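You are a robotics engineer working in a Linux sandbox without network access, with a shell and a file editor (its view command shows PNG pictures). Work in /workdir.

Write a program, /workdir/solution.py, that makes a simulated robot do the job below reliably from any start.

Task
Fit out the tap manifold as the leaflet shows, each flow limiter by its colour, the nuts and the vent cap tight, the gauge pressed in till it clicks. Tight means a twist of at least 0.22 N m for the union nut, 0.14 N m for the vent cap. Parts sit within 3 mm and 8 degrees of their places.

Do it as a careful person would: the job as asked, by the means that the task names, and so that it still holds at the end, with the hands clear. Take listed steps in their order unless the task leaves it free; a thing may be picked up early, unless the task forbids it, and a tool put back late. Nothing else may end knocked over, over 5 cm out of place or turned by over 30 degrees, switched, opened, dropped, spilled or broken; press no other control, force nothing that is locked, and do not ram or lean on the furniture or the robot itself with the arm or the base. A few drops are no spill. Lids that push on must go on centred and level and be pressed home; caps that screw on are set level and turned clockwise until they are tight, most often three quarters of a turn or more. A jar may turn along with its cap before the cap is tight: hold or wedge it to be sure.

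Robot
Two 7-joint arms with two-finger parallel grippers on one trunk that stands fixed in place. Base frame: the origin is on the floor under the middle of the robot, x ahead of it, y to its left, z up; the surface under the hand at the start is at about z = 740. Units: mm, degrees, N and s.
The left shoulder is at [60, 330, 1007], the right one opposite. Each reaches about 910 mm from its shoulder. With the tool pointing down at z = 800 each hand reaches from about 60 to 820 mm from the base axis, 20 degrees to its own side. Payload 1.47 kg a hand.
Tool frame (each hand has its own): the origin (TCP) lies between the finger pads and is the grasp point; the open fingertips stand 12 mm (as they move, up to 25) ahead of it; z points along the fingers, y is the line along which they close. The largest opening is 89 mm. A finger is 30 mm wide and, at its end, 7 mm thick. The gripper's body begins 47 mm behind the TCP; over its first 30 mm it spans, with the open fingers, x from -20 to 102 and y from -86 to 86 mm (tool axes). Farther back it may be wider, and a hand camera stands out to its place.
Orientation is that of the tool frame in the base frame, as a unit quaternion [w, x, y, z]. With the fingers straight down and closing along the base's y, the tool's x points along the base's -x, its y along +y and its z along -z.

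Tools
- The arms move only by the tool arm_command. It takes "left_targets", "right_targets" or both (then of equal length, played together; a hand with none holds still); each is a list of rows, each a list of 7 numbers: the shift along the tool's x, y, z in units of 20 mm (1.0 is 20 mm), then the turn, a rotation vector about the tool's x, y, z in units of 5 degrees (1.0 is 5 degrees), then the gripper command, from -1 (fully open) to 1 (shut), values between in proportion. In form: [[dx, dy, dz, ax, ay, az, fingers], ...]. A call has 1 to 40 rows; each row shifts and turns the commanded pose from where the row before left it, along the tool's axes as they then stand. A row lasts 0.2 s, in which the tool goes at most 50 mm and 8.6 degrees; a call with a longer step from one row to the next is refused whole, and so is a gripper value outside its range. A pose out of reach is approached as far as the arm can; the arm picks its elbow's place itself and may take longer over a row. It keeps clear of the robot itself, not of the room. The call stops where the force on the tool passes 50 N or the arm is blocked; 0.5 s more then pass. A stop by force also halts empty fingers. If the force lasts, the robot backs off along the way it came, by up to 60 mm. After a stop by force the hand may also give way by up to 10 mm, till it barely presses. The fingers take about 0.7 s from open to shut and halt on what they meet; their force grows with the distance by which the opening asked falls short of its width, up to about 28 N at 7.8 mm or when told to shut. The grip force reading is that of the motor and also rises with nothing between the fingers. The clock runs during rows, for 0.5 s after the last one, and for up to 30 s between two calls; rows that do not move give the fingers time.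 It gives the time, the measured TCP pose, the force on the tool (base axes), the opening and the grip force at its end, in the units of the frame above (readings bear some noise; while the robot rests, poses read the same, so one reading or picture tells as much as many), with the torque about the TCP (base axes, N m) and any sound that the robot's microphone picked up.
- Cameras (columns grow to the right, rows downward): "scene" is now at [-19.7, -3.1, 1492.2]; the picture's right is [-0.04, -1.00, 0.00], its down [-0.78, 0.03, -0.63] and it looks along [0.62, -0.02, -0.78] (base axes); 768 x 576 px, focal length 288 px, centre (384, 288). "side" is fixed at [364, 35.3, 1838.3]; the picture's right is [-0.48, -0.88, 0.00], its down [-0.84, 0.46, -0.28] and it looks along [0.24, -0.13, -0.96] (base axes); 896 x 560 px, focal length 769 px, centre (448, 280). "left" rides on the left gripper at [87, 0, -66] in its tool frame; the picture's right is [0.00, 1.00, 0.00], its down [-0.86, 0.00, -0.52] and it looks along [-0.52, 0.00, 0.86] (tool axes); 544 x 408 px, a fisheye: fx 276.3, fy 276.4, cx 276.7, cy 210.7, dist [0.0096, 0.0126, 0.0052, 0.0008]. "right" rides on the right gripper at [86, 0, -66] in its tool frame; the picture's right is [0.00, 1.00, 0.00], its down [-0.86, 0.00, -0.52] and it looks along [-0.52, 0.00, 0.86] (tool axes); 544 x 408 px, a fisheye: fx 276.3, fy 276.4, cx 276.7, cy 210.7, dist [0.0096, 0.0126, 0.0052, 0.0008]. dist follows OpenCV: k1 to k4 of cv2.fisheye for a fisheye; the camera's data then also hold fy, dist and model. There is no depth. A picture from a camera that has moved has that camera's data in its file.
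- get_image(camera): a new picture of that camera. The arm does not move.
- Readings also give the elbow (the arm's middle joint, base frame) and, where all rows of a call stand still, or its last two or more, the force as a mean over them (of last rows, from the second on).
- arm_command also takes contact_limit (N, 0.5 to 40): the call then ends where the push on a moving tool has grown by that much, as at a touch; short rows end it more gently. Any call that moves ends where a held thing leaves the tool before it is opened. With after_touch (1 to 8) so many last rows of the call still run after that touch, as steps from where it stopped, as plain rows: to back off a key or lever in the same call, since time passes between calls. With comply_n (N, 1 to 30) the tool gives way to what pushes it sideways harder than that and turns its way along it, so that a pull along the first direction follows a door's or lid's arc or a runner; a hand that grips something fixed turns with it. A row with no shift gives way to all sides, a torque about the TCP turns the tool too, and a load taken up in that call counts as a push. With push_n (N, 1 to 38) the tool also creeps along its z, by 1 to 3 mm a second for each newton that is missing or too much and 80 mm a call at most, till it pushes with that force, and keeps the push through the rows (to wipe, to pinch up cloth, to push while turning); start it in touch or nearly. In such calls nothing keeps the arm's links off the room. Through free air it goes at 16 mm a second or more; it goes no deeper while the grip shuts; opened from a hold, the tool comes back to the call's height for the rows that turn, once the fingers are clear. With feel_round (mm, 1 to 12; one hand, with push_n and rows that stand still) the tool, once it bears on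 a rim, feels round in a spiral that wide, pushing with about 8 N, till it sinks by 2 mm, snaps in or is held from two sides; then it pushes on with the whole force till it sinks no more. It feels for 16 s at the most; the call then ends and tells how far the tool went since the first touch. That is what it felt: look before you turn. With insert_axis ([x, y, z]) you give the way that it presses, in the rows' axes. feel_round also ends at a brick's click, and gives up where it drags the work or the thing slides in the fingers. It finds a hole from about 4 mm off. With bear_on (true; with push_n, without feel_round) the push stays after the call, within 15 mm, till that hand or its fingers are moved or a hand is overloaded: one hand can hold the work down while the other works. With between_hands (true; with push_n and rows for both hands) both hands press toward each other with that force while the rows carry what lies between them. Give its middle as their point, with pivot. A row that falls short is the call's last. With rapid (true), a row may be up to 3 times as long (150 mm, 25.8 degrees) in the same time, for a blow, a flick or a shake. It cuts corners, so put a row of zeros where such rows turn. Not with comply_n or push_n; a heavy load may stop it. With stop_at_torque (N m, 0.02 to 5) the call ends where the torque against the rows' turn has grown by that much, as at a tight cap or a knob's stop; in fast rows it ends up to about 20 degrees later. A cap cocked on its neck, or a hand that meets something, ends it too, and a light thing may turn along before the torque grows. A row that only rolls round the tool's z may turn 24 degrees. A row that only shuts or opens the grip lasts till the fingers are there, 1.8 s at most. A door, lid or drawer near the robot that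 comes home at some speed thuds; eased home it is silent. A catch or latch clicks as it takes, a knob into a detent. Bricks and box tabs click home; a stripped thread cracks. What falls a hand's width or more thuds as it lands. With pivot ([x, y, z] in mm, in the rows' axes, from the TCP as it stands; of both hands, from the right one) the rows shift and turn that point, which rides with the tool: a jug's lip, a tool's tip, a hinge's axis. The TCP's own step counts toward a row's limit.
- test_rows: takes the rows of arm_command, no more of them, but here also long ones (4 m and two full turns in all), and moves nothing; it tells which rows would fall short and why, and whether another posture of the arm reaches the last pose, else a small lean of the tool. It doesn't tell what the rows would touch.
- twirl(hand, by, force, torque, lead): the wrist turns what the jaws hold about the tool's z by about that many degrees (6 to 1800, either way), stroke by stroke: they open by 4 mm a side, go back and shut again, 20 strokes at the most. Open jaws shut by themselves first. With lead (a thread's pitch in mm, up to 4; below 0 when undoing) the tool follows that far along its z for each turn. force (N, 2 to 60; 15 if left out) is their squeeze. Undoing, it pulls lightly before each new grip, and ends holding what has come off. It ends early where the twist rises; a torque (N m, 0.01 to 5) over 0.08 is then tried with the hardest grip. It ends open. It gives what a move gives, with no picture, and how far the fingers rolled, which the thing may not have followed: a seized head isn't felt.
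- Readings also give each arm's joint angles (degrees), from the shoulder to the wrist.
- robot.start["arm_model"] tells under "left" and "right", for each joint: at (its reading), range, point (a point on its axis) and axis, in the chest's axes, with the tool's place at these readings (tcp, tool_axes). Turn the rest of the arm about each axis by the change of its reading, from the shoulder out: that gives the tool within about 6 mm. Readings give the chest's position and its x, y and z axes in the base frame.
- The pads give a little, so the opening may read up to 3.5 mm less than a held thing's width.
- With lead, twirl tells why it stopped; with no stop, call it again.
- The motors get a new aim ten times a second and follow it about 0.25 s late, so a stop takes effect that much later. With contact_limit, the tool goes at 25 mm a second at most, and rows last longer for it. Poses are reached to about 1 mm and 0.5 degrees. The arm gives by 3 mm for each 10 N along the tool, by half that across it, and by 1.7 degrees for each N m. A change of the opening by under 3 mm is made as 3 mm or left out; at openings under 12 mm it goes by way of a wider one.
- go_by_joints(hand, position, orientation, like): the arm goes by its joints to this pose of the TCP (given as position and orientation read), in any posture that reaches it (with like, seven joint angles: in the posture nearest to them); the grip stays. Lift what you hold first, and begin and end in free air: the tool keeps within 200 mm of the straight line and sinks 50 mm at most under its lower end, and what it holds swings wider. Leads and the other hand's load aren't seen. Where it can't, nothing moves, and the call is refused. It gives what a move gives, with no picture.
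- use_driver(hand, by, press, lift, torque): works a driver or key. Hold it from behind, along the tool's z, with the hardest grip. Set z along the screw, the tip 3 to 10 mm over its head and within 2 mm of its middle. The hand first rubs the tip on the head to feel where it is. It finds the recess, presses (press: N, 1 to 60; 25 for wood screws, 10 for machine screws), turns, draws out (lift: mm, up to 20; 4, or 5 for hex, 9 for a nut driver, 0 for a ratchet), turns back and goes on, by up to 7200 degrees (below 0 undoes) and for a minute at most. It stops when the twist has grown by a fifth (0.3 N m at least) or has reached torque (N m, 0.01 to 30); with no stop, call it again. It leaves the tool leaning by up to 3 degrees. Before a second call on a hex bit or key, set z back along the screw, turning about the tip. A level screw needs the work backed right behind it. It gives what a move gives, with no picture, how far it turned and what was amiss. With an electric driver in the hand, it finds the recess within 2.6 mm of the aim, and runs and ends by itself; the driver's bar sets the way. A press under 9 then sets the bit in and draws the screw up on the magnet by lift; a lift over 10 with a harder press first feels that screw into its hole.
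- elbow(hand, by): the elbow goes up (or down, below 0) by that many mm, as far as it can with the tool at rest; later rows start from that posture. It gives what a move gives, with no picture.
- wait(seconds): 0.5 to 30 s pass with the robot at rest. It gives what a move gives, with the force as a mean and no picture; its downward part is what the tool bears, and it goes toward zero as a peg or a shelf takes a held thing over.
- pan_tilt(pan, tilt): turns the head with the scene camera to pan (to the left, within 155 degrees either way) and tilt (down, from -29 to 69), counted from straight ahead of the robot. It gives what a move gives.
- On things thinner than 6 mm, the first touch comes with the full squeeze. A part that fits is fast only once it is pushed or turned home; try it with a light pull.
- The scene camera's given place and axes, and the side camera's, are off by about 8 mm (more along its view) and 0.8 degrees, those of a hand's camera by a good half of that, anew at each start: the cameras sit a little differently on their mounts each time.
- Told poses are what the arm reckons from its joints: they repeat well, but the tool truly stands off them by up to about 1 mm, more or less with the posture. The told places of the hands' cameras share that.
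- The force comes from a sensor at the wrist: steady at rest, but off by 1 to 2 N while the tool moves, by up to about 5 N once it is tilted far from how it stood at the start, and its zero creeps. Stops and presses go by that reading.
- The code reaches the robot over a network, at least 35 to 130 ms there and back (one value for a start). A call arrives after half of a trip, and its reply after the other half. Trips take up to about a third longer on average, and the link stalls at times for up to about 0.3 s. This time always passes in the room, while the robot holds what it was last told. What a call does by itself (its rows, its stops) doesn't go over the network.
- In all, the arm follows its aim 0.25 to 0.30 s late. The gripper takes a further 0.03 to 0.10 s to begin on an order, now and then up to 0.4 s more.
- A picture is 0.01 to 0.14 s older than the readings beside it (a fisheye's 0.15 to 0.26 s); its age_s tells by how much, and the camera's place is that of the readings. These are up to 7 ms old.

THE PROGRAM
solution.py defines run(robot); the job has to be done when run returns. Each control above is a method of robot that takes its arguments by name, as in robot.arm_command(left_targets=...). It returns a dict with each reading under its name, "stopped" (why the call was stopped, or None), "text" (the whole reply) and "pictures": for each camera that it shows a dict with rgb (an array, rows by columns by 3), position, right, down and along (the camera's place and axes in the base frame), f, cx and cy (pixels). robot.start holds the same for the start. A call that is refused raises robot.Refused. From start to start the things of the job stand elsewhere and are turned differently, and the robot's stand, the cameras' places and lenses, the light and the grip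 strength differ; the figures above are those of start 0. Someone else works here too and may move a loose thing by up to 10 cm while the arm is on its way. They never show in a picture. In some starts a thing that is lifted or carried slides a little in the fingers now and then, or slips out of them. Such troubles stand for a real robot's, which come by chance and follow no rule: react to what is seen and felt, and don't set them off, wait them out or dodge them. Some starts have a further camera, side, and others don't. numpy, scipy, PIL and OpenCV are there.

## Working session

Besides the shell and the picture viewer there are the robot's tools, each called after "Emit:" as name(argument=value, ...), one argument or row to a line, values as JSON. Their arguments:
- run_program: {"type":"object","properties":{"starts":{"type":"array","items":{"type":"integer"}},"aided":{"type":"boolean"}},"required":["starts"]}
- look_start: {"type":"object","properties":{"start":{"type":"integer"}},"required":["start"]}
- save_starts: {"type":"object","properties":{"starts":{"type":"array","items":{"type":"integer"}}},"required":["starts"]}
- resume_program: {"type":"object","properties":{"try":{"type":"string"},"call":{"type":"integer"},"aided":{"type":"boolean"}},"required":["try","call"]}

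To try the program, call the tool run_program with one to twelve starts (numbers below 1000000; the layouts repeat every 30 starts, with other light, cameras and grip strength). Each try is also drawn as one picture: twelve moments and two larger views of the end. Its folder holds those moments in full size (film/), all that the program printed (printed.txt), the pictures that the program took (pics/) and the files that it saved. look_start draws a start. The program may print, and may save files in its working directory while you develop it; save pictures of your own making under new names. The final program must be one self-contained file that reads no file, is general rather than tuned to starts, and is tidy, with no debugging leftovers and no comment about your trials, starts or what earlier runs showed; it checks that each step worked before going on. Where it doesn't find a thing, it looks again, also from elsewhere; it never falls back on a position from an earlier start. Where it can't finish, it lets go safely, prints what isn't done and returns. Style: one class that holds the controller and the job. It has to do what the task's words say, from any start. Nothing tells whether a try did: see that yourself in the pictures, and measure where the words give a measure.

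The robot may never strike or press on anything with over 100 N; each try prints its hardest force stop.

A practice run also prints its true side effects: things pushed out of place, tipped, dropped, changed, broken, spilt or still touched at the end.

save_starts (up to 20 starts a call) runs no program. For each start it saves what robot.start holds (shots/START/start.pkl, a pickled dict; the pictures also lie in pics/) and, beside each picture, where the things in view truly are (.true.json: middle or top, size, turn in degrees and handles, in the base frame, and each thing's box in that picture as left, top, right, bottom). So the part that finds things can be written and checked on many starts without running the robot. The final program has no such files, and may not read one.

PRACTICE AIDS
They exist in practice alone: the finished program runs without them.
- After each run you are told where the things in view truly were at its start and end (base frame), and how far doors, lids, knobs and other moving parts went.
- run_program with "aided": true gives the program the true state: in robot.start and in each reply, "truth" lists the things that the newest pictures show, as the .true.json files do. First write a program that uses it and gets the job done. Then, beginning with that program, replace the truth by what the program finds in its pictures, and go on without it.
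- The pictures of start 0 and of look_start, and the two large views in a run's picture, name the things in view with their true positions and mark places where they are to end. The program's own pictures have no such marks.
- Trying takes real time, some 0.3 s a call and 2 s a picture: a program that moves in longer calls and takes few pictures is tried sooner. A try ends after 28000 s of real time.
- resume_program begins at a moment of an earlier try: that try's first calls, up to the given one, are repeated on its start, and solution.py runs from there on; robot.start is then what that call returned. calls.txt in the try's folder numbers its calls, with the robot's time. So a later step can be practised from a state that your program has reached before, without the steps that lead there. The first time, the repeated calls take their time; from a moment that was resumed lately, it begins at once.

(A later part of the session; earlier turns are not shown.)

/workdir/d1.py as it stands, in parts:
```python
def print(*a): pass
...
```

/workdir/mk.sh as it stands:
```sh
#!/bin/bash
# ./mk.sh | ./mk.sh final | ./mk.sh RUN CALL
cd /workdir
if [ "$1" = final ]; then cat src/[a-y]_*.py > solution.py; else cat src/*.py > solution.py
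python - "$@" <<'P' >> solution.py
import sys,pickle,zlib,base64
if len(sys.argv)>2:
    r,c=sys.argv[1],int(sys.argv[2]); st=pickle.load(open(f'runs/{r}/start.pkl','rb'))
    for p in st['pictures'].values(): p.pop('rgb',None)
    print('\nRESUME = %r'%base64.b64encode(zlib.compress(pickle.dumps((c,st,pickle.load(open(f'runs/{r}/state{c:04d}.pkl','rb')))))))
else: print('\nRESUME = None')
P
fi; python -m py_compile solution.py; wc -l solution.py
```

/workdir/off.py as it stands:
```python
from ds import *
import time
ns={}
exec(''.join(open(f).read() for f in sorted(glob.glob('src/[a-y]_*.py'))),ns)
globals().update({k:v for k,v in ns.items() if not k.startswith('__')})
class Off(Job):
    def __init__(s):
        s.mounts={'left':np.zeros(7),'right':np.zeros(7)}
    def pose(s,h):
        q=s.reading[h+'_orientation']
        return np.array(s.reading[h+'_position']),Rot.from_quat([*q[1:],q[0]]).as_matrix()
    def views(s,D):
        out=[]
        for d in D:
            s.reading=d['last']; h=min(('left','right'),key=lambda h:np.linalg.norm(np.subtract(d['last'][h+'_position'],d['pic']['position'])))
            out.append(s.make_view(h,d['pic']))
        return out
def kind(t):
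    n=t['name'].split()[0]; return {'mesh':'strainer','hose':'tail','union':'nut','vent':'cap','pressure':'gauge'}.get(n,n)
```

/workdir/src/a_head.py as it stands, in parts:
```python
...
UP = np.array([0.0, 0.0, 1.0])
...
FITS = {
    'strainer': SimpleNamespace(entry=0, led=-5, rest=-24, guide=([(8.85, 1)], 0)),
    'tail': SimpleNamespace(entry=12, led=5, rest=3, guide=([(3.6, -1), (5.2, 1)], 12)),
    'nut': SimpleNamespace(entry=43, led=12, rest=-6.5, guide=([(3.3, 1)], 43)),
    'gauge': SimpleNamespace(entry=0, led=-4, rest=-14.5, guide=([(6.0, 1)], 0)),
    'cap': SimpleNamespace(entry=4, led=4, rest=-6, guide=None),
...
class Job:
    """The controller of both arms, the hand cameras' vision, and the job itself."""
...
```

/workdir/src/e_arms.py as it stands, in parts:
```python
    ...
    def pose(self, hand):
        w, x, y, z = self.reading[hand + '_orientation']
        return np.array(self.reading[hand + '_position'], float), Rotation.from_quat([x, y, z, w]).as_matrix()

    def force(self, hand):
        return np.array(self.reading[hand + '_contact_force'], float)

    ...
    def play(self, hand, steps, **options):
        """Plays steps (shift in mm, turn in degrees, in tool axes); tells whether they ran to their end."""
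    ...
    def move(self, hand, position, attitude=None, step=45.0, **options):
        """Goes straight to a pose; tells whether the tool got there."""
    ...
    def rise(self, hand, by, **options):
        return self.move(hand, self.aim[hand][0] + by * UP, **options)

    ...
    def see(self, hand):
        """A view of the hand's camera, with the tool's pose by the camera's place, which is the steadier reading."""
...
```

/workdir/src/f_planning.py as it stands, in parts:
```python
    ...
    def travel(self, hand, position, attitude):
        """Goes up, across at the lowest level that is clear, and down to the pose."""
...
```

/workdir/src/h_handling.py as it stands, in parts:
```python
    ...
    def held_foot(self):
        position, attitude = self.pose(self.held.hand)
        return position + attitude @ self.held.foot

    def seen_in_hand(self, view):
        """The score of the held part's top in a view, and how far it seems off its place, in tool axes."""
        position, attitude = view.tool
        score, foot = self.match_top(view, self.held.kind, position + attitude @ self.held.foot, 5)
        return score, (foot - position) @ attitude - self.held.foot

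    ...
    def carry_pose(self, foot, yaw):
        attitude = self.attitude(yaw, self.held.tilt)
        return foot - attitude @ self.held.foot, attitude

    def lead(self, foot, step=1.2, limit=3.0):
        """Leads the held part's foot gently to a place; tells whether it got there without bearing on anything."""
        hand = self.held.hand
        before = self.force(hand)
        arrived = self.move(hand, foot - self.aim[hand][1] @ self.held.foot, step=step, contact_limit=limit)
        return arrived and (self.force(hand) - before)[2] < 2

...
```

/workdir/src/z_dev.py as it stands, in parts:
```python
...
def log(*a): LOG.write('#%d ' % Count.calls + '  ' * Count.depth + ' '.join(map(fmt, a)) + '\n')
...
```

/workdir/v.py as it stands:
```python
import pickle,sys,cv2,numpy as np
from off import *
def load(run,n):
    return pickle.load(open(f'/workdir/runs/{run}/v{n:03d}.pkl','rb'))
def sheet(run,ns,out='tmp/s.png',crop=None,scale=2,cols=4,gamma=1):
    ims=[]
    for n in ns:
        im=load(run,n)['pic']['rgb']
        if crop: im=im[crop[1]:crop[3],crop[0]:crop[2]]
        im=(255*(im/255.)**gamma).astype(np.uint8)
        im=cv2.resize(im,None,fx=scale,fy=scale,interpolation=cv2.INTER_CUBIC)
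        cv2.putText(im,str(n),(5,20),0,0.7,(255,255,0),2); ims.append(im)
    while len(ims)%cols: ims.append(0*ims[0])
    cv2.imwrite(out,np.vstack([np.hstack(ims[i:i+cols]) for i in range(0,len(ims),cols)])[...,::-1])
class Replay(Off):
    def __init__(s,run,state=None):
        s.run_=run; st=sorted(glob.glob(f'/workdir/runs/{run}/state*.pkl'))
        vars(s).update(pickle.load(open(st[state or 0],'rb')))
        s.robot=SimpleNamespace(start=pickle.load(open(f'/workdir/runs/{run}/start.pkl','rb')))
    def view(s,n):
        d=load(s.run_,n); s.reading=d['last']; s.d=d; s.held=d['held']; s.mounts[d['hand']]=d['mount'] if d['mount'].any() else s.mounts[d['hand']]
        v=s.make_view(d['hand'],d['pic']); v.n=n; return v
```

```bash
cd /workdir; sed -n '/^#53[0-9] install {kind=nut/,/^#608/p' runs/018_start1/log.txt | cut -c1-170; echo; sed -n '/^#84[0-9] install/,$p' runs/018_start1/log.txt | cut -c1-170
```

```text
#531 install {kind=nut foot=[ 699.  -280.1  740. ] score=0.81} 4
#531   plan_carry {kind=nut foot=[ 699.  -280.1  740. ] score=0.81} [686.4 -89.3 827. ] 4 -> {cost=0.00 hand=right tilt=15 yaw=4.47 goal_yaw=21.02}
#531   pick {kind=nut foot=[ 699.  -280.1  740. ] score=0.81} {cost=0.00 hand=right tilt=15 yaw=4.47 goal_yaw=21.02}
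#538     match_top v97 nut [ 698.4 -279.2  740. ] 3 -> (0.88 [ 698.3 -279.4  740. ])
#538     confirm {kind=nut foot=[ 698.3 -279.4  740. ] score=0.81} {cost=0.00 hand=right tilt=15 yaw=4.47 goal_yaw=21.02} -> True
#542     fingers right 0 -> None [ 696.7 -279.6  773.7] e[-0.4  0.1  0.2] F[-0.2, 0.3, -0.1] T[-0.05, -0.08, 0.0] op33.6 
#544     match_top v98 nut [ 698.3 -279.5  740. ] 5 -> (0.53 [ 700.2 -279.6  740. ])
#544     seen_in_hand v98 -> (0.53 [1.8 0.3 0.5])
#544   aim_at 4 21.02
#548     match_top v99 nut [ 627.  -113.4  873.1] 5 -> (0.25 [ 628.9 -112.9  873.1])
#548     seen_in_hand v99 -> (0.25 [1.8 0.2 0.5])
#548     circles v99 [686.6 -89.4 858. ] -> 0.87 [0.3 0.  0. ]
#548   enter [686.8 -89.4 815. ] 21.02
#553     lead [686.9 -88.8 827. ] -> True [686.  -89.2 861.5] e[0.2 0.1 0.7] F[-0.7, 0.1, -1.0] T[-0.02, -0.1, -0.01] op33.6 
#553   ENTERED right nut [0.3 0.5 0. ] calls 5
#553   screw_on 4 21.02
#554     lead [686.6 -89.4 817.5] -> True [685.7 -89.4 852. ] e[0.3 0.4 0.8] F[-0.9, 0.5, -1.0] T[-0.07, -0.13, -0.02] op33.6 
#555     lead [686.6 -89.4 813.5] -> True [685.1 -89.3 848.8] e[-0.2  0.5  1.6] F[-0.1, 0.6, -0.7] T[-0.04, -0.14, -0.01] op33.6 
#556     swing right [686.6 -89.4 814.5] -30 -> True [685.2 -88.5 848.6] e[-0.1  0.7  1.7] F[-1.0, 1.1, 0.1] T[0.02, -0.06, 0.03] op33.6 
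#556     release
#558     plan_strokes nut 4 {'left': 1, 'right': -1} -> {cost=2.75 hand=right tilt=5 yaw=75.02 stroke=108}
#563     fingers right 0 -> None [686.2 -89.1 847. ] e[-0.3  0.5  1. ] F[-3.7, -0.9, 0.7] T[0.01, -0.07, -0.02] op32.5 
#564     swing right [686.6 -89.4 814.5] -108 -> True [686.1 -88.7 846.2] e[-0.3  0.6  1.2] F[-2.1, -0.5, 3.6] T[-0.03, -0.01, 0.04] op32.5 
#567     fingers right 0 -> None [686.2 -88.8 845.3] e[-0.3  0.8 -0.1] F[-2.1, 0.2, 0.0] T[0.0, -0.08, -0.01] op32.5 
#568     swing right [686.6 -89.4 814.5] -108 -> True [686.2 -88.8 844.7] e[-0.2  0.5  0.3] F[-1.9, -0.8, 4.0] T[0.03, -0.06, 0.04] op32.5 
#571     fingers right 0 -> None [686.5 -88.1 842.7] e[-0.   1.5 -2.1] F[0.2, 2.4, -0.5] T[0.0, -0.1, -0.02] op32.5 
#572     swing right [686.6 -89.4 814.5] -108 -> True [686.9 -89.2 842.3] e[ 0.5  0.1 -1.5] F[-1.2, -1.9, 2.4] T[-0.02, -0.01, 0.03] op32.5 
#575     fingers right 0 -> None [686.4 -88.  841. ] e[-0.1  1.6 -3.2] F[-0.4, 0.0, -0.4] T[0.0, -0.05, -0.01] op32.5 
#576     swing right [686.6 -89.4 814.5] -108 -> True [687.  -89.1 840.5] e[ 0.6  0.2 -2.7] F[0.7, -1.7, 1.5] T[0.01, -0.11, 0.02] op32.5 
#578     move right [686.5 -89.6 843.6] R -> False [686.4 -87.7 839.2] e[0. 0. 0.] F[-0.6, 0.3, -0.4] T[-0.04, -0.08, 0.0] op42.8 
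#579     fingers right 0 -> None [686.5 -87.7 839.2] e[0.1 0.  0. ] F[-0.3, 0.3, -0.3] T[-0.04, -0.09, -0.01] op32.5 
#580     swing right [686.6 -89.4 814.5] -108 -> True [687.4 -89.4 838.7] e[-0.8  0.3  0.5] F[-5.2, -0.6, 1.4] T[-0.08, -0.07, 0.04] op32.5 
#583     fingers right 0 -> None [686.2 -89.4 843. ] e[-0.3  0.2 -0. ] F[-4.2, -0.5, 0.6] T[0.04, -0.12, -0.03] op32.5 
#584     swing right [686.6 -89.4 814.5] -108 -> True [686.  -88.5 842.5] e[-0.4  0.8  0.5] F[-5.3, 0.3, 2.8] T[-0.07, -0.02, 0.05] op32.5 
#587     fingers right 0 -> None [686.4 -89.  841.1] e[-0.1  0.6 -1.3] F[-3.3, 0.0, 0.5] T[0.01, -0.04, 0.0] op32.5 
#588     swing right [686.6 -89.4 814.5] -108 -> True [686.2 -88.8 840.7] e[-0.2  0.5 -0.7] F[-0.3, 0.7, 1.6] T[-0.07, -0.16, 0.04] op32.5 
#591     fingers right 0 -> None [686.5 -88.6 839.4] e[-0.   1.  -2.4] F[-3.1, -0.6, 1.2] T[-0.08, -0.19, 0.0] op32.5 
#592     swing right [686.6 -89.4 814.5] -108 -> True [686.6 -89.1 838.8] e[ 0.2  0.2 -2. ] F[-1.9, -0.1, 3.9] T[-0.03, -0.02, 0.04] op32.5 
#595     fingers right 0 -> None [686.4 -88.7 837.5] e[-0.1  0.9 -3.7] F[-1.3, -0.6, 1.3] T[-0.12, 0.17, 0.02] op32.5 
#596     swing right [686.6 -89.4 814.5] -108 -> True [686.4 -88.9 837. ] e[-0.   0.4 -3.2] F[-1.2, -1.1, 2.4] T[0.07, -0.03, 0.0] op32.5 
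#598     move right [686.5 -89.6 840.6] R -> False [687.4 -88.1 836.1] e[0. 0. 0.] F[-0.8, 0.3, -0.2] T[-0.05, -0.1, -0.02] op42.8 
#599     fingers right 0 -> None [686.5 -88.  835.8] e[-0.9  0.1 -0.3] F[-0.3, 0.9, -0.3] T[-0.05, -0.13, 0.01] op32.5 
#600     swing right [686.6 -89.4 814.5] -108 -> False [686.9 -89.1 835.6] e[0. 0. 0.] F[-1.5, 2.4, 1.0] T[-0.12, -0.09, -0.27] op32.5 STOP the torque grew by the amount
#601     swing right [686.6 -89.4 814.5] -3 -> True [686.7 -89.1 835.6] e[-0.2  0.   0. ] F[-0.8, 0.9, -0.2] T[0.07, -0.26, 0.34] op32.5 
#602     swing right [686.6 -89.4 814.5] -3 -> True [686.7 -89.1 835.6] e[-0.2  0.   0. ] F[-0.6, 0.2, -0.2] T[0.0, -0.11, 0.56] op32.5 
#608   match_top v100 nut [686.6 -89.4 808.5] 4 -> (0.21 [684.9 -88.7 808.5])

#840 install {kind=gauge foot=[805.  327.9 740. ] score=0.86} 0
#840   plan_carry {kind=gauge foot=[805.  327.9 740. ] score=0.86} [686.4 174.7 802.5] 0 -> {cost=0.01 hand=left tilt=15 yaw=-0.15 goal_yaw=-13.91}
#840   pick {kind=gauge foot=[805.  327.9 740. ] score=0.86} {cost=0.01 hand=left tilt=15 yaw=-0.15 goal_yaw=-13.91}
#845     match_top v113 gauge [805.5 329.1 740. ] 3 -> (0.97 [805.2 328.8 740. ])
#845     confirm {kind=gauge foot=[805.2 328.8 740. ] score=0.86} {cost=0.01 hand=left tilt=15 yaw=-0.15 goal_yaw=-13.91} -> True
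#849     fingers left 0 -> None [804.7 329.9 792.7] e[ 0.3  0.9 -0.7] F[0.2, 0.3, -0.1] T[-0.04, 0.02, -0.01] op44.8 
#851     match_top v114 gauge [805.2 329.7 740. ] 5 -> (0.95 [806.  329.5 740. ])
#851     seen_in_hand v114 -> (0.95 [0.7 0.2 0.2])
#851   aim_at 0 -13.91
#856     match_top v115 gauge [622.3 190.6 802.7] 5 -> (0.95 [622.6 190.1 802.7])
#856     seen_in_hand v115 -> (0.95 [0.4 0.5 0.1])
#856     circles v115 [685.8 174.8 806.5] -> 0.82 [ 0.8 -0.4  0. ]
#856   enter [686.6 174.4 806.5] -13.91
#860     lead [685.5 174.6 802.5] -> True [685.7 174.9 857. ] e[0.5 0.2 1.5] F[-0.4, 1.1, 0.9] T[-0.08, 0.04, -0.03] op44.8 
#860   ENTERED left gauge [-1.1  0.   0. ] calls 4
#860   press_home [685.5 174.6 806.5]
#861     move left [685.2 174.7 854. ] -> True [685.6 175.  856.9] e[0.4 0.3 2.9] F[-1.2, 1.3, 3.0] T[-0.07, 0.08, -0.03] op44.8 
#862     move left [685.2 174.7 852.5] -> True [685.6 175.  856.9] e[0.4 0.3 4.4] F[-2.5, 1.6, 5.7] T[-0.05, 0.16, -0.03] op44.8 
#863     move left [685.2 174.7 851. ] -> True [685.6 175.  856.9] e[0.4 0.3 5.8] F[-3.4, 2.0, 7.1] T[-0.05, 0.18, -0.04] op44.8 
#864     move left [685.2 174.7 849.6] -> True [685.6 175.  856.8] e[0.4 0.3 7.1] F[-4.9, 2.4, 9.7] T[-0.04, 0.25, -0.04] op44.8 
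#865     move left [685.2 174.7 848.2] -> True [685.  175.2 849.5] e[-0.2  0.5  1.3] F[4.0, -0.1, -0.4] T[-0.02, -0.03, -0.01] op44.8 
#868     move left [685.2 174.7 843.7] -> True [685.2 175.  846.2] e[-0.   0.3  2.5] F[-0.8, 1.4, 3.1] T[0.04, 0.05, -0.01] op44.8 
#869     move left [685.2 174.7 842.2] -> True [685.3 175.  846.2] e[0.1 0.3 3.9] F[-1.9, 1.7, 4.7] T[0.06, 0.09, -0.01] op44.8 
#870     move left [685.2 174.7 840.8] -> True [685.3 175.  846.2] e[0.1 0.3 5.4] F[-2.6, 1.9, 6.1] T[0.06, 0.12, -0.01] op44.8 
#871     move left [685.2 174.7 839.3] -> True [685.3 175.  846.1] e[0.1 0.3 6.7] F[-4.3, 2.4, 8.9] T[0.08, 0.18, -0.02] op44.8 
#872     move left [685.2 174.7 837.9] -> False [685.2 175.  846.1] e[0. 0. 0.] F[-3.3, 2.3, 9.5] T[0.08, 0.16, -0.01] op44.8 
#873     move left [685.2 175.  844.6] -> True [685.4 175.  846.1] e[0.2 0.  1.5] F[-6.8, 3.1, 12.8] T[0.1, 0.21, -0.02] op44.8 
#874     move left [685.2 175.  843.1] -> True [685.3 175.  846. ] e[0.1 0.  2.9] F[-6.0, 3.1, 13.5] T[0.09, 0.18, -0.02] op44.8 
#875     move left [685.2 175.  841.6] -> True [685.4 175.  846. ] e[0.2 0.  4.3] F[-7.4, 3.6, 16.2] T[0.09, 0.23, -0.02] op44.8 
#876     move left [685.2 175.  840.2] -> True [685.6 175.  845.9] e[0.4 0.  5.7] F[-8.0, 3.7, 17.5] T[0.1, 0.23, -0.02] op44.8 
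#877     move left [685.2 175.  838.7] -> True [685.1 175.2 844.7] e[-0.1  0.2  5.9] F[-9.6, 4.2, 17.9] T[0.08, 0.14, -0.04] op44.8 ['heard: snap']
#877     release
#883   match_top v116 gauge [685.8 174.8 792. ] 4 -> (0.97 [685.6 175.  792. ])
#883   verify left gauge 0 -13.91 15 -> True
#883 install {kind=cap foot=[ 787.9 -254.6  740. ] score=0.80} 5
#883   plan_carry {kind=cap foot=[ 787.9 -254.6  740. ] score=0.80} [ 686.4 -155.3  808. ] 5 -> {cost=0.00 hand=right tilt=15 yaw=5.92 goal_yaw=15.59}
#883   pick {kind=cap foot=[ 787.9 -254.6  740. ] score=0.80} {cost=0.00 hand=right tilt=15 yaw=5.92 goal_yaw=15.59}
#890     match_top v117 cap [ 788.  -255.5  740. ] 3 -> (0.50 [ 787.6 -255.9  740. ])
#890     confirm {kind=cap foot=[ 787.6 -255.9  740. ] score=0.80} {cost=0.00 hand=right tilt=15 yaw=5.92 goal_yaw=15.59} -> True
#894     fingers right 0 -> None [ 786.3 -255.8  773.6] e[-0.1  0.2  0.6] F[-0.7, 0.8, 0.3] T[-0.16, -0.09, -0.04] op26.3 
#896     match_top v118 cap [ 787.6 -255.9  740. ] 5 -> (0.38 [ 787.6 -255.6  740. ])
#896     seen_in_hand v118 -> (0.38 [ 0.  -0.3  0. ])
#896   aim_at 5 15.59
#900     match_top v119 cap [ 624.  -173.9  819.2] 5 -> (0.44 [ 624.  -173.5  819.2])
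#900     seen_in_hand v119 -> (0.44 [ 0.2 -0.4  0. ])
#900   enter [ 686.5 -155.4  804. ] 15.59
#904     lead [ 686.6 -154.8  808. ] -> True [ 685.8 -155.1  841.4] e[ 0.5  0.1 -0.1] F[-0.7, 0.6, 0.1] T[-0.12, -0.07, -0.04] op26.3 
#904   ENTERED right cap [0.3 0.5 0. ] calls 4
#904   screw_on 5 15.59
#905     lead [ 686.5 -155.4  807. ] -> True [ 685.7 -155.1  840.5] e[0.5 0.6 0. ] F[-0.8, 0.8, 0.2] T[-0.16, -0.09, -0.04] op26.3 
#906     lead [ 686.5 -155.4  803. ] -> True [ 684.9 -155.4  837.7] e[-0.3  0.3  1.2] F[-1.1, 0.2, 1.7] T[-0.09, -0.03, -0.03] op26.3 
#907     swing right [ 686.5 -155.4  804. ] -30 -> True [ 684.7 -154.5  837.5] e[-0.5  0.5  1.3] F[-4.0, 1.2, 3.5] T[-0.14, -0.05, 0.0] op26.3 
#907     release
#909     plan_strokes cap 5 {'left': 1, 'right': -1} -> {cost=4.31 hand=right tilt=15 yaw=87.59 stroke=72}
#914     fingers right 0 -> None [ 686.2 -156.1  836.9] e[-0.2  0.5  0.2] F[-2.4, 0.8, 0.7] T[-0.13, -0.11, -0.07] op26.9 
#915     swing right [ 686.5 -155.4  804. ] -72 -> True [ 685.2 -155.2  836.4] e[-0.1  0.5  0.5] F[-1.3, 1.2, 2.0] T[-0.16, -0.06, -0.07] op26.9 
#918     fingers right 0 -> None [ 686.7 -156.1  835.6] e[ 0.3  0.5 -0.7] F[-3.9, 0.7, 1.7] T[-0.12, -0.08, -0.03] op26.9 
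#919     swing right [ 686.5 -155.4  804. ] -72 -> True [ 685.4 -155.2  835.3] e[ 0.1  0.5 -0.2] F[-4.9, 0.1, 2.1] T[-0.11, -0.02, -0.02] op26.9 
#922     fingers right 0 -> None [ 686.2 -155.9  833.8] e[-0.2  0.7 -2.1] F[-3.6, 0.7, 0.4] T[-0.15, -0.12, -0.06] op26.9 
#923     swing right [ 686.5 -155.4  804. ] -72 -> True [ 685.6 -155.2  833.5] e[ 0.3  0.5 -1.6] F[-3.9, -0.1, 0.2] T[-0.18, -0.04, -0.02] op26.9 
#926     fingers right 0 -> None [ 686.3 -156.1  833.7] e[-0.1  0.5 -1.8] F[-4.3, 0.2, 1.3] T[-0.14, -0.11, -0.05] op26.9 
#927     swing right [ 686.5 -155.4  804. ] -72 -> True [ 685.3 -155.2  833.6] e[ 0.   0.5 -1.1] F[-4.9, 0.0, 1.7] T[-0.07, -0.11, -0.01] op26.9 
#930     fingers right 0 -> None [ 686.6 -156.   833.2] e[ 0.2  0.6 -1.9] F[-4.8, 0.1, 1.3] T[-0.14, -0.12, -0.07] op26.9 
#931     swing right [ 686.5 -155.4  804. ] -72 -> True [ 685.6 -155.2  832.7] e[ 0.3  0.5 -1.6] F[-7.3, -0.5, 3.4] T[-0.11, -0.09, -0.01] op26.9 
#934     fingers right 0 -> None [ 686.5 -155.6  832.2] e[ 0.1  1.  -2.5] F[-4.6, 0.1, 1.5] T[-0.1, -0.01, -0.01] op26.3 
#935     swing right [ 686.5 -155.4  804. ] -72 -> True [ 686.  -155.1  831.6] e[ 0.7  0.6 -2.3] F[-3.3, -0.1, 1.3] T[-0.1, -0.06, -0.01] op26.3 
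#938     fingers right 0 -> None [ 686.5 -156.2  831.9] e[ 0.1  0.4 -2.4] F[-7.1, -0.8, 2.8] T[-0.16, -0.05, -0.01] op26.3 
#939     swing right [ 686.5 -155.4  804. ] -72 -> True [ 685.4 -155.2  831.6] e[ 0.1  0.5 -1.9] F[-7.2, -2.0, 3.7] T[-0.08, -0.04, -0.01] op26.3 
#942     fingers right 0 -> None [ 686.5 -155.7  830.9] e[ 0.1  0.9 -3. ] F[-5.5, 0.1, 1.5] T[-0.13, 0.0, -0.01] op26.9 
#943     swing right [ 686.5 -155.4  804. ] -72 -> True [ 686.  -155.   830.5] e[ 0.7  0.7 -2.6] F[-7.4, -2.2, 4.1] T[-0.12, -0.05, 0.0] op26.9 
#945     move right [ 686.4 -156.6  833.5] R -> False [ 689.3 -155.2  829.6] e[0. 0. 0.] F[-0.7, 0.7, 0.3] T[-0.13, -0.09, -0.04] op36.4 
#946     fingers right 0 -> None [ 686.6 -155.3  829.6] e[-2.7 -0.1  0. ] F[-7.1, -0.5, 2.5] T[-0.13, -0.04, -0.01] op26.9 
#947     swing right [ 686.5 -155.4  804. ] -72 -> True [ 686.4 -155.2  829.2] e[-1.1  2.8  0.4] F[-3.8, 3.3, 1.0] T[-0.1, -0.11, -0.05] op26.9 
#950     fingers right 0 -> None [ 686.5 -156.3  833. ] e[ 0.1  0.3 -0.1] F[-1.8, 0.4, 0.1] T[-0.12, -0.14, -0.03] op26.9 
#951     swing right [ 686.5 -155.4  804. ] -72 -> True [ 685.2 -155.   832.5] e[-0.1  0.7  0.2] F[-0.5, 0.8, 2.3] T[-0.19, -0.09, -0.03] op26.9 
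#954     fingers right 0 -> None [ 686.6 -156.1  832. ] e[ 0.2  0.5 -0.7] F[-3.1, 0.5, 1.0] T[-0.11, -0.12, -0.02] op26.3 
#955     swing right [ 686.5 -155.4  804. ] -72 -> True [ 685.2 -155.2  831.5] e[-0.1  0.5 -0.4] F[-1.9, 0.3, 1.7] T[-0.14, -0.11, -0.02] op26.3 
#958     fingers right 0 -> None [ 686.7 -156.3  831.7] e[ 0.3  0.3 -0.6] F[-3.8, 0.3, 0.3] T[-0.15, -0.11, -0.02] op26.9 
#959     swing right [ 686.5 -155.4  804. ] -72 -> True [ 684.9 -155.5  831. ] e[-0.4  0.2 -0.5] F[-4.7, 0.1, 2.3] T[-0.2, -0.07, -0.04] op26.9 
#962     fingers right 0 -> None [ 686.4 -156.   830.8] e[-0.   0.6 -1.1] F[-3.6, 0.4, 1.1] T[-0.16, -0.08, -0.01] op26.9 
#963     swing right [ 686.5 -155.4  804. ] -72 -> True [ 685.8 -155.1  830.3] e[ 0.5  0.6 -0.8] F[-4.4, -0.1, 2.0] T[-0.16, -0.05, -0.02] op26.9 
#966     fingers right 0 -> None [ 686.6 -155.4  829.9] e[ 0.2  1.2 -1.6] F[-4.2, 0.5, 1.3] T[-0.19, -0.09, -0.04] op26.9 
#967     swing right [ 686.5 -155.4  804. ] -72 -> True [ 685.8 -155.2  829.3] e[ 0.5  0.5 -1.4] F[-4.8, -0.1, 2.0] T[-0.21, -0.11, -0.06] op26.9 
#970     fingers right 0 -> None [ 686.3 -155.6  829.4] e[-0.1  1.  -1.7] F[-4.6, 0.5, 1.5] T[-0.18, -0.15, -0.08] op26.3 
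#971     swing right [ 686.5 -155.4  804. ] -72 -> False [ 686.1 -155.6  829.3] e[0. 0. 0.] F[-2.6, 0.7, 1.3] T[-0.17, -0.12, -0.16] op26.3 STOP the torque grew by the am
#972     swing right [ 686.5 -155.4  804. ] -3 -> True [ 686.  -155.6  829.3] e[-0.1 -0.   0. ] F[-0.7, 1.1, 0.3] T[-0.2, -0.17, 0.05] op26.3 
#973     swing right [ 686.5 -155.4  804. ] -3 -> True [ 686.  -155.6  829.3] e[-0.1 -0.   0. ] F[-1.4, 0.7, 0.2] T[-0.15, -0.36, 0.13] op26.3 
#974     swing right [ 686.5 -155.4  804. ] -3 -> True [ 685.9 -155.5  829.2] e[-0.2  0.  -0.1] F[-0.5, 0.5, 0.3] T[-0.14, -0.13, 0.18] op26.3 
#975     swing right [ 686.5 -155.4  804. ] -3 -> True [ 685.9 -155.5  829.2] e[-0.2  0.  -0.1] F[-1.4, 0.8, 0.0] T[-0.17, -0.15, 0.19] op26.3 
#976     swing right [ 686.5 -155.4  804. ] -3 -> True [ 685.9 -155.5  829.2] e[-0.2 -0.  -0.1] F[-0.7, 1.1, -0.1] T[-0.13, -0.18, 0.14] op26.3 
#977     swing right [ 686.5 -155.4  804. ] -3 -> True [ 686.  -155.3  829.2] e[-0.   0.2 -0.1] F[-2.1, 0.3, 0.1] T[-0.16, -0.09, 0.33] op26.3 
#983   match_top v120 cap [ 686.5 -155.4  798. ] 4 -> (0.78 [ 686.1 -155.2  798. ])
#983   verify right cap 5 15.59 15 -> True
```

View /workdir/runs/018_start1/film.png

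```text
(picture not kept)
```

```bash
cd /workdir; sed -n '/^#32[0-9] install/,/^#42[0-9]/p' runs/018_start0/log.txt | cut -c1-250 | head -40; sed -n '/^#20[0-9] install/,/^#261/p' runs/018_start0/log.txt | grep "lead\|seen\|circles\|fingers" | cut -c1-130
```

```text
#328 install {kind=orange foot=[ 430.1 -389.7  740. ] score=0.86} 2
#328   plan_carry {kind=orange foot=[ 430.1 -389.7  740. ] score=0.86} [685.  -58.1 812. ] 2 -> {cost=0.00 hand=right tilt=15 yaw=-9.19 goal_yaw=23.49}
#328   pick {kind=orange foot=[ 430.1 -389.7  740. ] score=0.86} {cost=0.00 hand=right tilt=15 yaw=-9.19 goal_yaw=23.49}
#335     match_top v53 orange [ 429.5 -389.6  740. ] 3 -> (0.48 [ 429.7 -389.4  740. ])
#335     confirm {kind=orange foot=[ 429.7 -389.4  740. ] score=0.86} {cost=0.00 hand=right tilt=15 yaw=-9.19 goal_yaw=23.49} -> True
#339     fingers right 0 -> None [ 427.8 -388.6  774. ] e[-0.5  0.5 -0. ] F[0.4, 0.1, -0.2] T[-0.02, 0.07, 0.0] op16.1 
#341     match_top v54 orange [ 429.7 -389.4  740. ] 5 -> (0.53 [ 430.3 -390.   740. ])
#341     seen_in_hand v54 -> (0.53 [0.7 0.5 0.2])
#341   aim_at 2 23.49
#343     move right [622.9 -85.8 863.8] R -> False [ 499.6 -277.2  863.5] e[0. 0. 0.] F[0.0, 0.3, -0.3] T[-0.06, 0.01, -0.02] op0.0 STOP the held thing left the tool;
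#343     SETBACK aim_at the right hand did not get through
#343   SETBACK install the right hand did not get through
#343 free_spot [ 501.3 -277.2  829.6] -> [ 470. -100.  740.]
#343 overview
#407 stock 6842 tai[431.1  66.4]0.86 tai[493.6  55. ]0.81 tai[754.  158.4]0.79 tai[579.9 285.5]0.66 nut[ 688.9 -440.3]0.84 nut[ 582.8 -338.9]0.82 nut[ 584.5 -119.5]0.81 nut[ 576.7 -253.2]0.79 gau[829.  246.3]0.72 cap[ 789.6 -329.6]0.80 ora[ 484.2 -25
#407 install {kind=orange foot=[ 484.2 -253.   740. ] score=0.83} 2
#407   plan_carry {kind=orange foot=[ 484.2 -253.   740. ] score=0.83} [685.  -58.1 812. ] 2 -> {cost=0.00 hand=left tilt=15 yaw=-53.96 goal_yaw=-31.84}
#407   pick {kind=orange foot=[ 484.2 -253.   740. ] score=0.83} {cost=0.00 hand=left tilt=15 yaw=-53.96 goal_yaw=-31.84}
#414     match_top v73 orange [ 484.7 -251.9  740. ] 3 -> (0.01 [ 481.7 -250.9  740. ])
#418     match_top v74 orange [ 485.4 -251.3  740. ] 3 -> (0.01 [ 483.6 -251.6  740. ])
#418     confirm {kind=orange foot=[ 484.2 -253.   740. ] score=0.83} {cost=0.00 hand=left tilt=15 yaw=-53.96 goal_yaw=-31.84} -> False
#418     SETBACK pick the orange is not where it was
#418   SETBACK install the orange is not where it was
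#418 overview
#480 stock 6894 tai[753.6 158.5]0.81 tai[493.7  55.8]0.78 tai[431.2  65.9]0.77 tai[580.5 283.1]0.70 nut[ 689.  -440.4]0.84 nut[ 576. -253.]0.83 nut[ 584.1 -119.2]0.80 nut[ 582.8 -339. ]0.80 gau[829.2 246.3]0.72 cap[ 789.4 -329.1]0.78 ora[ 484.7 -253.
#480 install {kind=orange foot=[ 484.7 -253.4  740. ] score=0.79} 2
#480   plan_carry {kind=orange foot=[ 484.7 -253.4  740. ] score=0.79} [685.  -58.1 812. ] 2 -> {cost=0.00 hand=left tilt=15 yaw=-53.95 goal_yaw=-31.84}
#480   pick {kind=orange foot=[ 484.7 -253.4  740. ] score=0.79} {cost=0.00 hand=left tilt=15 yaw=-53.95 goal_yaw=-31.84}
#487     match_top v93 orange [ 484.6 -251.6  740. ] 3 -> (0.01 [ 481.6 -251.2  740. ])
#491     match_top v94 orange [ 485.  -251.6  740. ] 3 -> (0.03 [ 483.2 -252.1  740. ])
#491     confirm {kind=orange foot=[ 484.7 -253.4  740. ] score=0.79} {cost=0.00 hand=left tilt=15 yaw=-53.95 goal_yaw=-31.84} -> False
#491     SETBACK pick the orange is not where it was
#491   SETBACK install the orange is not where it was
#491 overview
#552 stock 7112 tai[753.6 159. ]0.81 tai[431.5  66.5]0.80 tai[493.7  55.1]0.75 tai[580.5 284.1]0.67 nut[ 584.1 -118.8]0.84 nut[ 576.3 -252.9]0.83 nut[ 689.1 -440.9]0.81 nut[ 582.8 -338.8]0.78 gau[829.1 247.4]0.75 cap[ 789.5 -329. ]0.77 ora[ 484.4 -25
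#552 install {kind=orange foot=[ 484.4 -253.1  740. ] score=0.78} 2
#552   plan_carry {kind=orange foot=[ 484.4 -253.1  740. ] score=0.78} [685.  -58.1 812. ] 2 -> {cost=0.00 hand=left tilt=15 yaw=-53.95 goal_yaw=-31.84}
#552   pick {kind=orange foot=[ 484.4 -253.1  740. ] score=0.78} {cost=0.00 hand=left tilt=15 yaw=-53.95 goal_yaw=-31.84}
#559     match_top v113 orange [ 485.  -252.1  740. ] 3 -> (0.02 [ 483.2 -251.6  740. ])
#563     match_top v114 orange [ 485.1 -251.9  740. ] 3 -> (0.02 [ 483.6 -252.1  740. ])
#219     fingers right 0 -> None [584.4 -72.  775.9] e[ 0.7 -0.2  0.3] F[0.5, 0.3, 0.2] T[-0.03, 0.08, 0.01] op16.1 
#221     seen_in_hand v42 -> (0.78 [1.  0.6 0.3])
#225     seen_in_hand v43 -> (0.22 [1.9 0.4 0.5])
#225     circles v43 [ 684.7 -124.4  815. ] -> 0.98 [ 0.2 -0.2  0. ]
#229     lead [ 685. -124.  810.] -> False [ 684.  -123.9  852.1] e[0. 0. 0.] F[0.1, 0.6, -0.1] T[-0.04, 0.08, 0.0] op16.1 STOP th
#231     lead [ 684.3 -124.2  810. ] -> False [ 684.  -124.3  852.4] e[0. 0. 0.] F[0.0, 0.8, -0.1] T[-0.06, 0.08, -0.01] op16.1 ST
#233     lead [ 684.9 -124.8  810. ] -> False [ 684.1 -125.   852.6] e[0. 0. 0.] F[-0.1, 1.0, 0.1] T[-0.07, 0.1, -0.02] op16.1 STO
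#235     lead [ 685.6 -124.5  810. ] -> False [ 684.  -124.4  852.4] e[0. 0. 0.] F[0.0, 0.5, -0.2] T[-0.01, 0.08, -0.01] op16.1 ST
#237     lead [ 685.8 -123.7  810. ] -> False [ 685.8 -124.6  853.8] e[0. 0. 0.] F[0.3, 0.5, 0.4] T[-0.07, 0.06, -0.01] op16.1 STO
#239     lead [ 685.2 -123.2  810. ] -> False [ 683.6 -123.5  851.8] e[0. 0. 0.] F[0.2, 0.3, -0.1] T[-0.04, 0.08, -0.01] op16.1 ST
#241     lead [ 684.4 -123.5  810. ] -> False [ 683.8 -123.6  851.9] e[0. 0. 0.] F[0.1, 0.5, -0.1] T[-0.07, 0.06, -0.02] op16.1 ST
#243     lead [ 683.5 -124.5  810. ] -> False [ 682.9 -124.3  851. ] e[0. 0. 0.] F[0.6, 1.1, -0.5] T[-0.02, 0.07, -0.01] op16.1 ST
#245     lead [ 684.1 -125.3  810. ] -> False [ 682.8 -125.2  852.2] e[0. 0. 0.] F[0.4, 1.9, 0.8] T[0.03, 0.1, 0.0] op16.1 STOP th
#247     lead [ 685.  -125.6  810. ] -> False [ 684.9 -127.3  853.6] e[0. 0. 0.] F[0.3, 0.5, 0.3] T[-0.08, 0.05, -0.02] op16.1 STO
#249     lead [ 686.  -125.3  810. ] -> False [ 684.7 -124.4  853.1] e[0. 0. 0.] F[-0.2, 0.6, 0.2] T[-0.05, 0.08, -0.02] op16.1 ST
#251     lead [ 686.5 -124.5  810. ] -> False [ 686.5 -125.3  854. ] e[0. 0. 0.] F[0.4, 0.1, 0.4] T[0.0, 0.06, 0.0] op16.1 STOP th
#253     lead [ 686.5 -123.5  810. ] -> False [ 685.  -124.2  853.3] e[0. 0. 0.] F[0.3, 0.3, -0.1] T[-0.04, 0.08, -0.01] op16.1 ST
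#255     lead [ 686.  -122.7  810. ] -> False [ 684.8 -123.1  853.1] e[0. 0. 0.] F[0.1, 0.4, 0.0] T[-0.05, 0.08, -0.01] op16.1 STO
#257     lead [ 685.  -122.4  810. ] -> False [ 684.2 -123.2  852.7] e[0. 0. 0.] F[0.2, 0.3, 0.0] T[-0.06, 0.07, -0.01] op16.1 STO
#259     lead [ 684.1 -122.7  810. ] -> False [ 683.5 -122.7  852.5] e[0. 0. 0.] F[0.0, -0.1, -0.3] T[-0.05, 0.04, -0.01] op16.1 S
#261     lead [ 683.5 -123.5  810. ] -> True [ 682.8 -123.3  845.5] e[ 0.2  0.4 -0.3] F[0.3, 0.4, 0.0] T[-0.05, 0.05, -0.01] op16.
```

```bash
cd /workdir; ls runs/018_start0/state*; python - <<'E'
from v import *
d=load('018_start0',73); print([t for t in d['truth'] if 'orange' in t['name']])
sheet('018_start0',[53,73,74,42],crop=(207,70,347,210),scale=2.5,gamma=.8)
E
cat > x1.py <<'E'

def enter(self, target, yaw):
    hand, fit = self.held.hand, FITS[self.held.kind]
    self.travel(hand, *self.carry_pose(target + (fit.entry + 14) * UP, yaw))
    for off in [(0,0,0),(1.5,0,0),(-2.5,1,0),(0,-2.5,0),(2,2,0)]:
        place = target + np.array(off)
        self.move(hand, self.carry_pose(place + (fit.entry + 3) * UP, yaw)[0], step=8, contact_limit=5)
        ok = self.lead(place + fit.led * UP)
        if not ok:
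            t = self.reading['t']
            self.play(hand, [((0,0,0),(0,0,0))]*2, push_n=5, feel_round=4, insert_axis=[float(x) for x in -UP @ self.aim[hand][1]])
            log('FEEL', off, self.held_foot() - target, self.reading['t'] - t, self.force(hand), self.reading['stopped'], self.reading['text'][:300].replace('\n', ' | '))
            self.aim[hand] = self.pose(hand)
        log('IN', off, self.held_foot() - target)
        self.rise(hand, fit.entry + 5 - (self.held_foot() - target)[2], step=4)
        log('seen', self.seen_in_hand(self.see(hand)), self.force(hand))
    raise SystemExit
Job.enter = enter
E
```

```text
runs/018_start0/state0107.pkl
runs/018_start0/state0116.pkl
runs/018_start0/state0145.pkl
runs/018_start0/state0181.pkl
runs/018_start0/state0208.pkl
runs/018_start0/state0267.pkl
runs/018_start0/state0291.pkl
runs/018_start0/state0328.pkl
runs/018_start0/state0407.pkl
runs/018_start0/state0480.pkl
runs/018_start0/state0552.pkl
[{'name': 'orange flow limiter', 'centre': [486.0, -252.0, 748.0], 'size': [16.0, 16.0, 16.0], 'yaw': -12.0, 'tilt': 90, 'foot_top_z': [737.0, 759.0]}]
```

View /workdir/tmp/s.png

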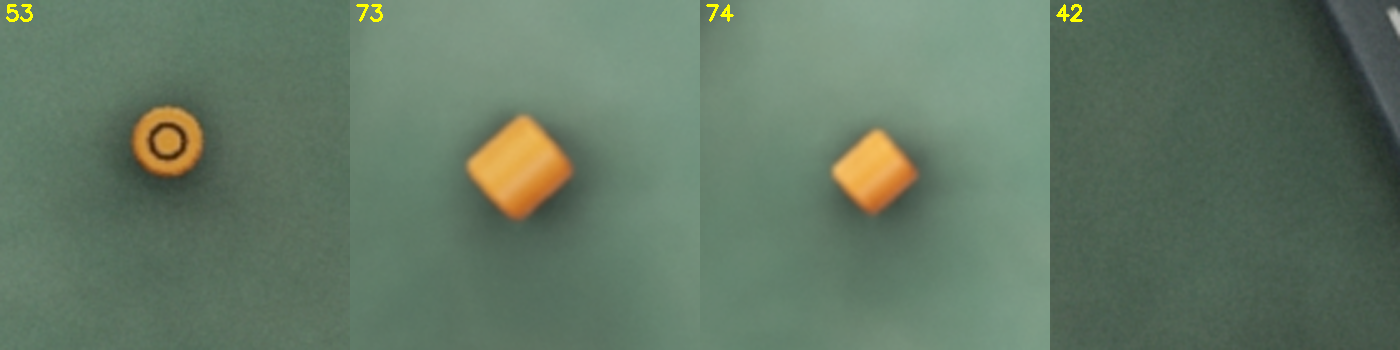

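```bash
cd /workdir; ./mk.sh 018_start0 116; cat x1.py >> solution.py
```

```text
1162 solution.py
```

Emit:
resume_program(
  try="018_start0",
  call=116,
  aided=true,
)

```text
start 0: the program ran to its end; ended at 203 s after 48 calls; force stops 0; side effects: mf strainer2 is still touched; picture: runs/019_start0/film.png
truly, at the start (base frame, mm): mesh strainer middle [586.0, -69.0, 750.0], turned 119.0 degrees; green flow limiter middle [485.0, -173.0, 748.0], turned 85.0 degrees; hose tail middle [754.0, 160.0, 760.0], turned -25.0 degrees; mesh strainer middle [594.0, -207.0, 750.0], turned 133.0 degrees; orange flow limiter middle [432.0, -389.0, 748.0], turned 29.0 degrees; hose tail middle [432.0, 67.0, 760.0], turned 142.0 degrees; mesh strainer middle [767.0, 5.0, 750.0], turned -124.0 degrees; blue flow limiter middle [384.0, -225.0, 748.0], turned -61.0 degrees; hose tail middle [581.0, 284.0, 760.0], turned 44.0 degrees; mesh strainer middle [592.0, 29.0, 750.0], turned -68.0 degrees; green flow limiter middle [500.0, -375.0, 748.0], turned -174.0 degrees; hose tail middle [495.0, 56.0, 760.0], turned -52.0 degrees; union nut middle [586.0, -118.0, 752.0], turned -61.0 degrees; union nut middle [578.0, -252.0, 752.0], turned 178.0 degrees; union nut middle [585.0, -338.0, 752.0], turned 165.0 degrees; union nut middle [691.0, -440.0, 752.0], turned -161.0 degrees
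truly, at the end (base frame, mm): mesh strainer middle [586.0, -69.0, 750.0], turned 119.0 degrees; green flow limiter middle [485.0, -173.0, 748.0], turned 85.0 degrees; hose tail middle [754.0, 160.0, 760.0], turned -25.0 degrees; mesh strainer middle [594.0, -207.0, 750.0], turned 133.0 degrees; orange flow limiter middle [432.0, -389.0, 748.0], turned 29.0 degrees; hose tail middle [432.0, 67.0, 760.0], turned 142.0 degrees; mesh strainer middle [686.0, -56.0, 830.0], turned -136.0 degrees; blue flow limiter middle [384.0, -225.0, 748.0], turned -61.0 degrees; hose tail middle [581.0, 284.0, 760.0], turned 44.0 degrees; mesh strainer middle [592.0, 29.0, 750.0], turned -68.0 degrees; green flow limiter middle [500.0, -375.0, 748.0], turned -174.0 degrees; hose tail middle [495.0, 56.0, 760.0], turned -52.0 degrees; union nut middle [586.0, -118.0, 752.0], turned -61.0 degrees; union nut middle [578.0, -252.0, 752.0], turned 178.0 degrees; union nut middle [585.0, -338.0, 752.0], turned 165.0 degrees; union nut middle [691.0, -440.0, 752.0], turned -161.0 degrees
```

```bash
cd /workdir; grep "FEEL\| IN\|seen (\|Error" runs/019*/log.txt | cut -c1-420
```

```text
#137   IN (0 0 0) [ 0.   0.1 -4.7]
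#140   seen (0.28 [0.9 2.8 0.4]) [-0.2  0.2  0.3]
#143   FEEL (1.50 0 0) [ 0.6  0.8 -5.8] 3.00 [ 0.  -0.1  1. ] stopped in row 2 (left hand): it sank and bears again, or is held from two sides; the commanded pose is now the measured one t: 175.3 | left_position: [683.4, -55.8, 846.0] | left_orientation: [0.06, 0.939, -0.265, 0.209] | left_contact_force: [0.0, -0.1, 1.0] | left_mean force: [-1.59, 1.11, 3.72] | left_wrist_torque: [0.02, -0.02, -0.01] | left_opening: 
#143   IN (1.50 0 0) [ 0.6  0.8 -5.8]
#146   seen (0.32 [1.  3.2 0.5]) [0.1 0.2 0.1]
#149   FEEL (-2.50 1 0) [-1.   1.6 -5.9] 3.40 [ 1.3 -0.1  1.7] stopped in row 2 (left hand): it sank and bears again, or is held from two sides; the commanded pose is now the measured one t: 183.5 | left_position: [681.9, -55.0, 845.9] | left_orientation: [0.06, 0.94, -0.265, 0.208] | left_contact_force: [1.3, -0.1, 1.7] | left_mean force: [1.15, 0.34, 3.65] | left_wrist_torque: [-0.01, -0.01, -0.02] | left_opening: 
#149   IN (-2.50 1 0) [-1.   1.6 -5.9]
#152   seen (0.33 [ 1.2 -2.   0.5]) [ 0.   0.  -0.1]
#155   FEEL (0 -2.50 0) [ 0.   1.6 -5.8] 5.10 [-0.3  0.2  0.9] stopped in row 2 (left hand): it sank and bears again, or is held from two sides; the commanded pose is now the measured one t: 193.2 | left_position: [683.0, -55.1, 846.0] | left_orientation: [0.059, 0.94, -0.264, 0.206] | left_contact_force: [-0.3, 0.2, 0.9] | left_mean force: [-0.71, 0.62, 4.29] | left_wrist_torque: [0.0, 0.03, -0.03] | left_opening: 1
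#155   IN (0 -2.50 0) [ 0.   1.6 -5.8]
#158   seen (0.34 [ 1.1 -2.6  0.5]) [0.  0.1 0. ]
#161   FEEL (2 2 0) [ 0.3  1.4 -5.7] 3.00 [-0.7 -0.4  0.9] stopped in row 2 (left hand): it sank and bears again, or is held from two sides; the commanded pose is now the measured one t: 200.7 | left_position: [683.4, -55.3, 846.1] | left_orientation: [0.06, 0.94, -0.264, 0.205] | left_contact_force: [-0.7, -0.4, 0.9] | left_mean force: [-2.03, 0.44, 3.69] | left_wrist_torque: [0.01, 0.03, -0.01] | left_opening: 15.6
#161   IN (2 2 0) [ 0.3  1.4 -5.7]
#164   seen (0.32 [ 1.4 -2.8  0.6]) [0.2 0.3 0. ]
```

```bash
cd /workdir; for r in runs/017_start0 runs/018_start0 runs/018_start1; do ls -l --time-style=full-iso $r/start.pkl $r/log.txt $r/film.png| awk '{print $7,$9}'; done; du -sh runs; df -h /workdir | tail -1; head -5 runs/018_start1/calls.txt; ls runs/018_start1 | head -8
```

```text
00:00:00.000000000 runs/017_start0/film.png
13:45:38.163662908 runs/017_start0/log.txt
13:35:11.936747775 runs/017_start0/start.pkl
00:00:00.000000000 runs/018_start0/film.png
13:57:23.315688681 runs/018_start0/log.txt
13:50:38.379673881 runs/018_start0/start.pkl
00:00:00.000000000 runs/018_start1/film.png
14:06:32.819708765 runs/018_start1/log.txt
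13:50:38.631673890 runs/018_start1/start.pkl
1.1G	runs
/dev/vda        252G  2.8G   79G   4% /
1 3.9 s go_by_joints
2 7.5 s go_by_joints
3 8.8 s arm_command
4 9.8 s arm_command
5 10.8 s arm_command
calls.txt
film
film.png
log.txt
pics
printed.txt
solution.py
start.pkl
```

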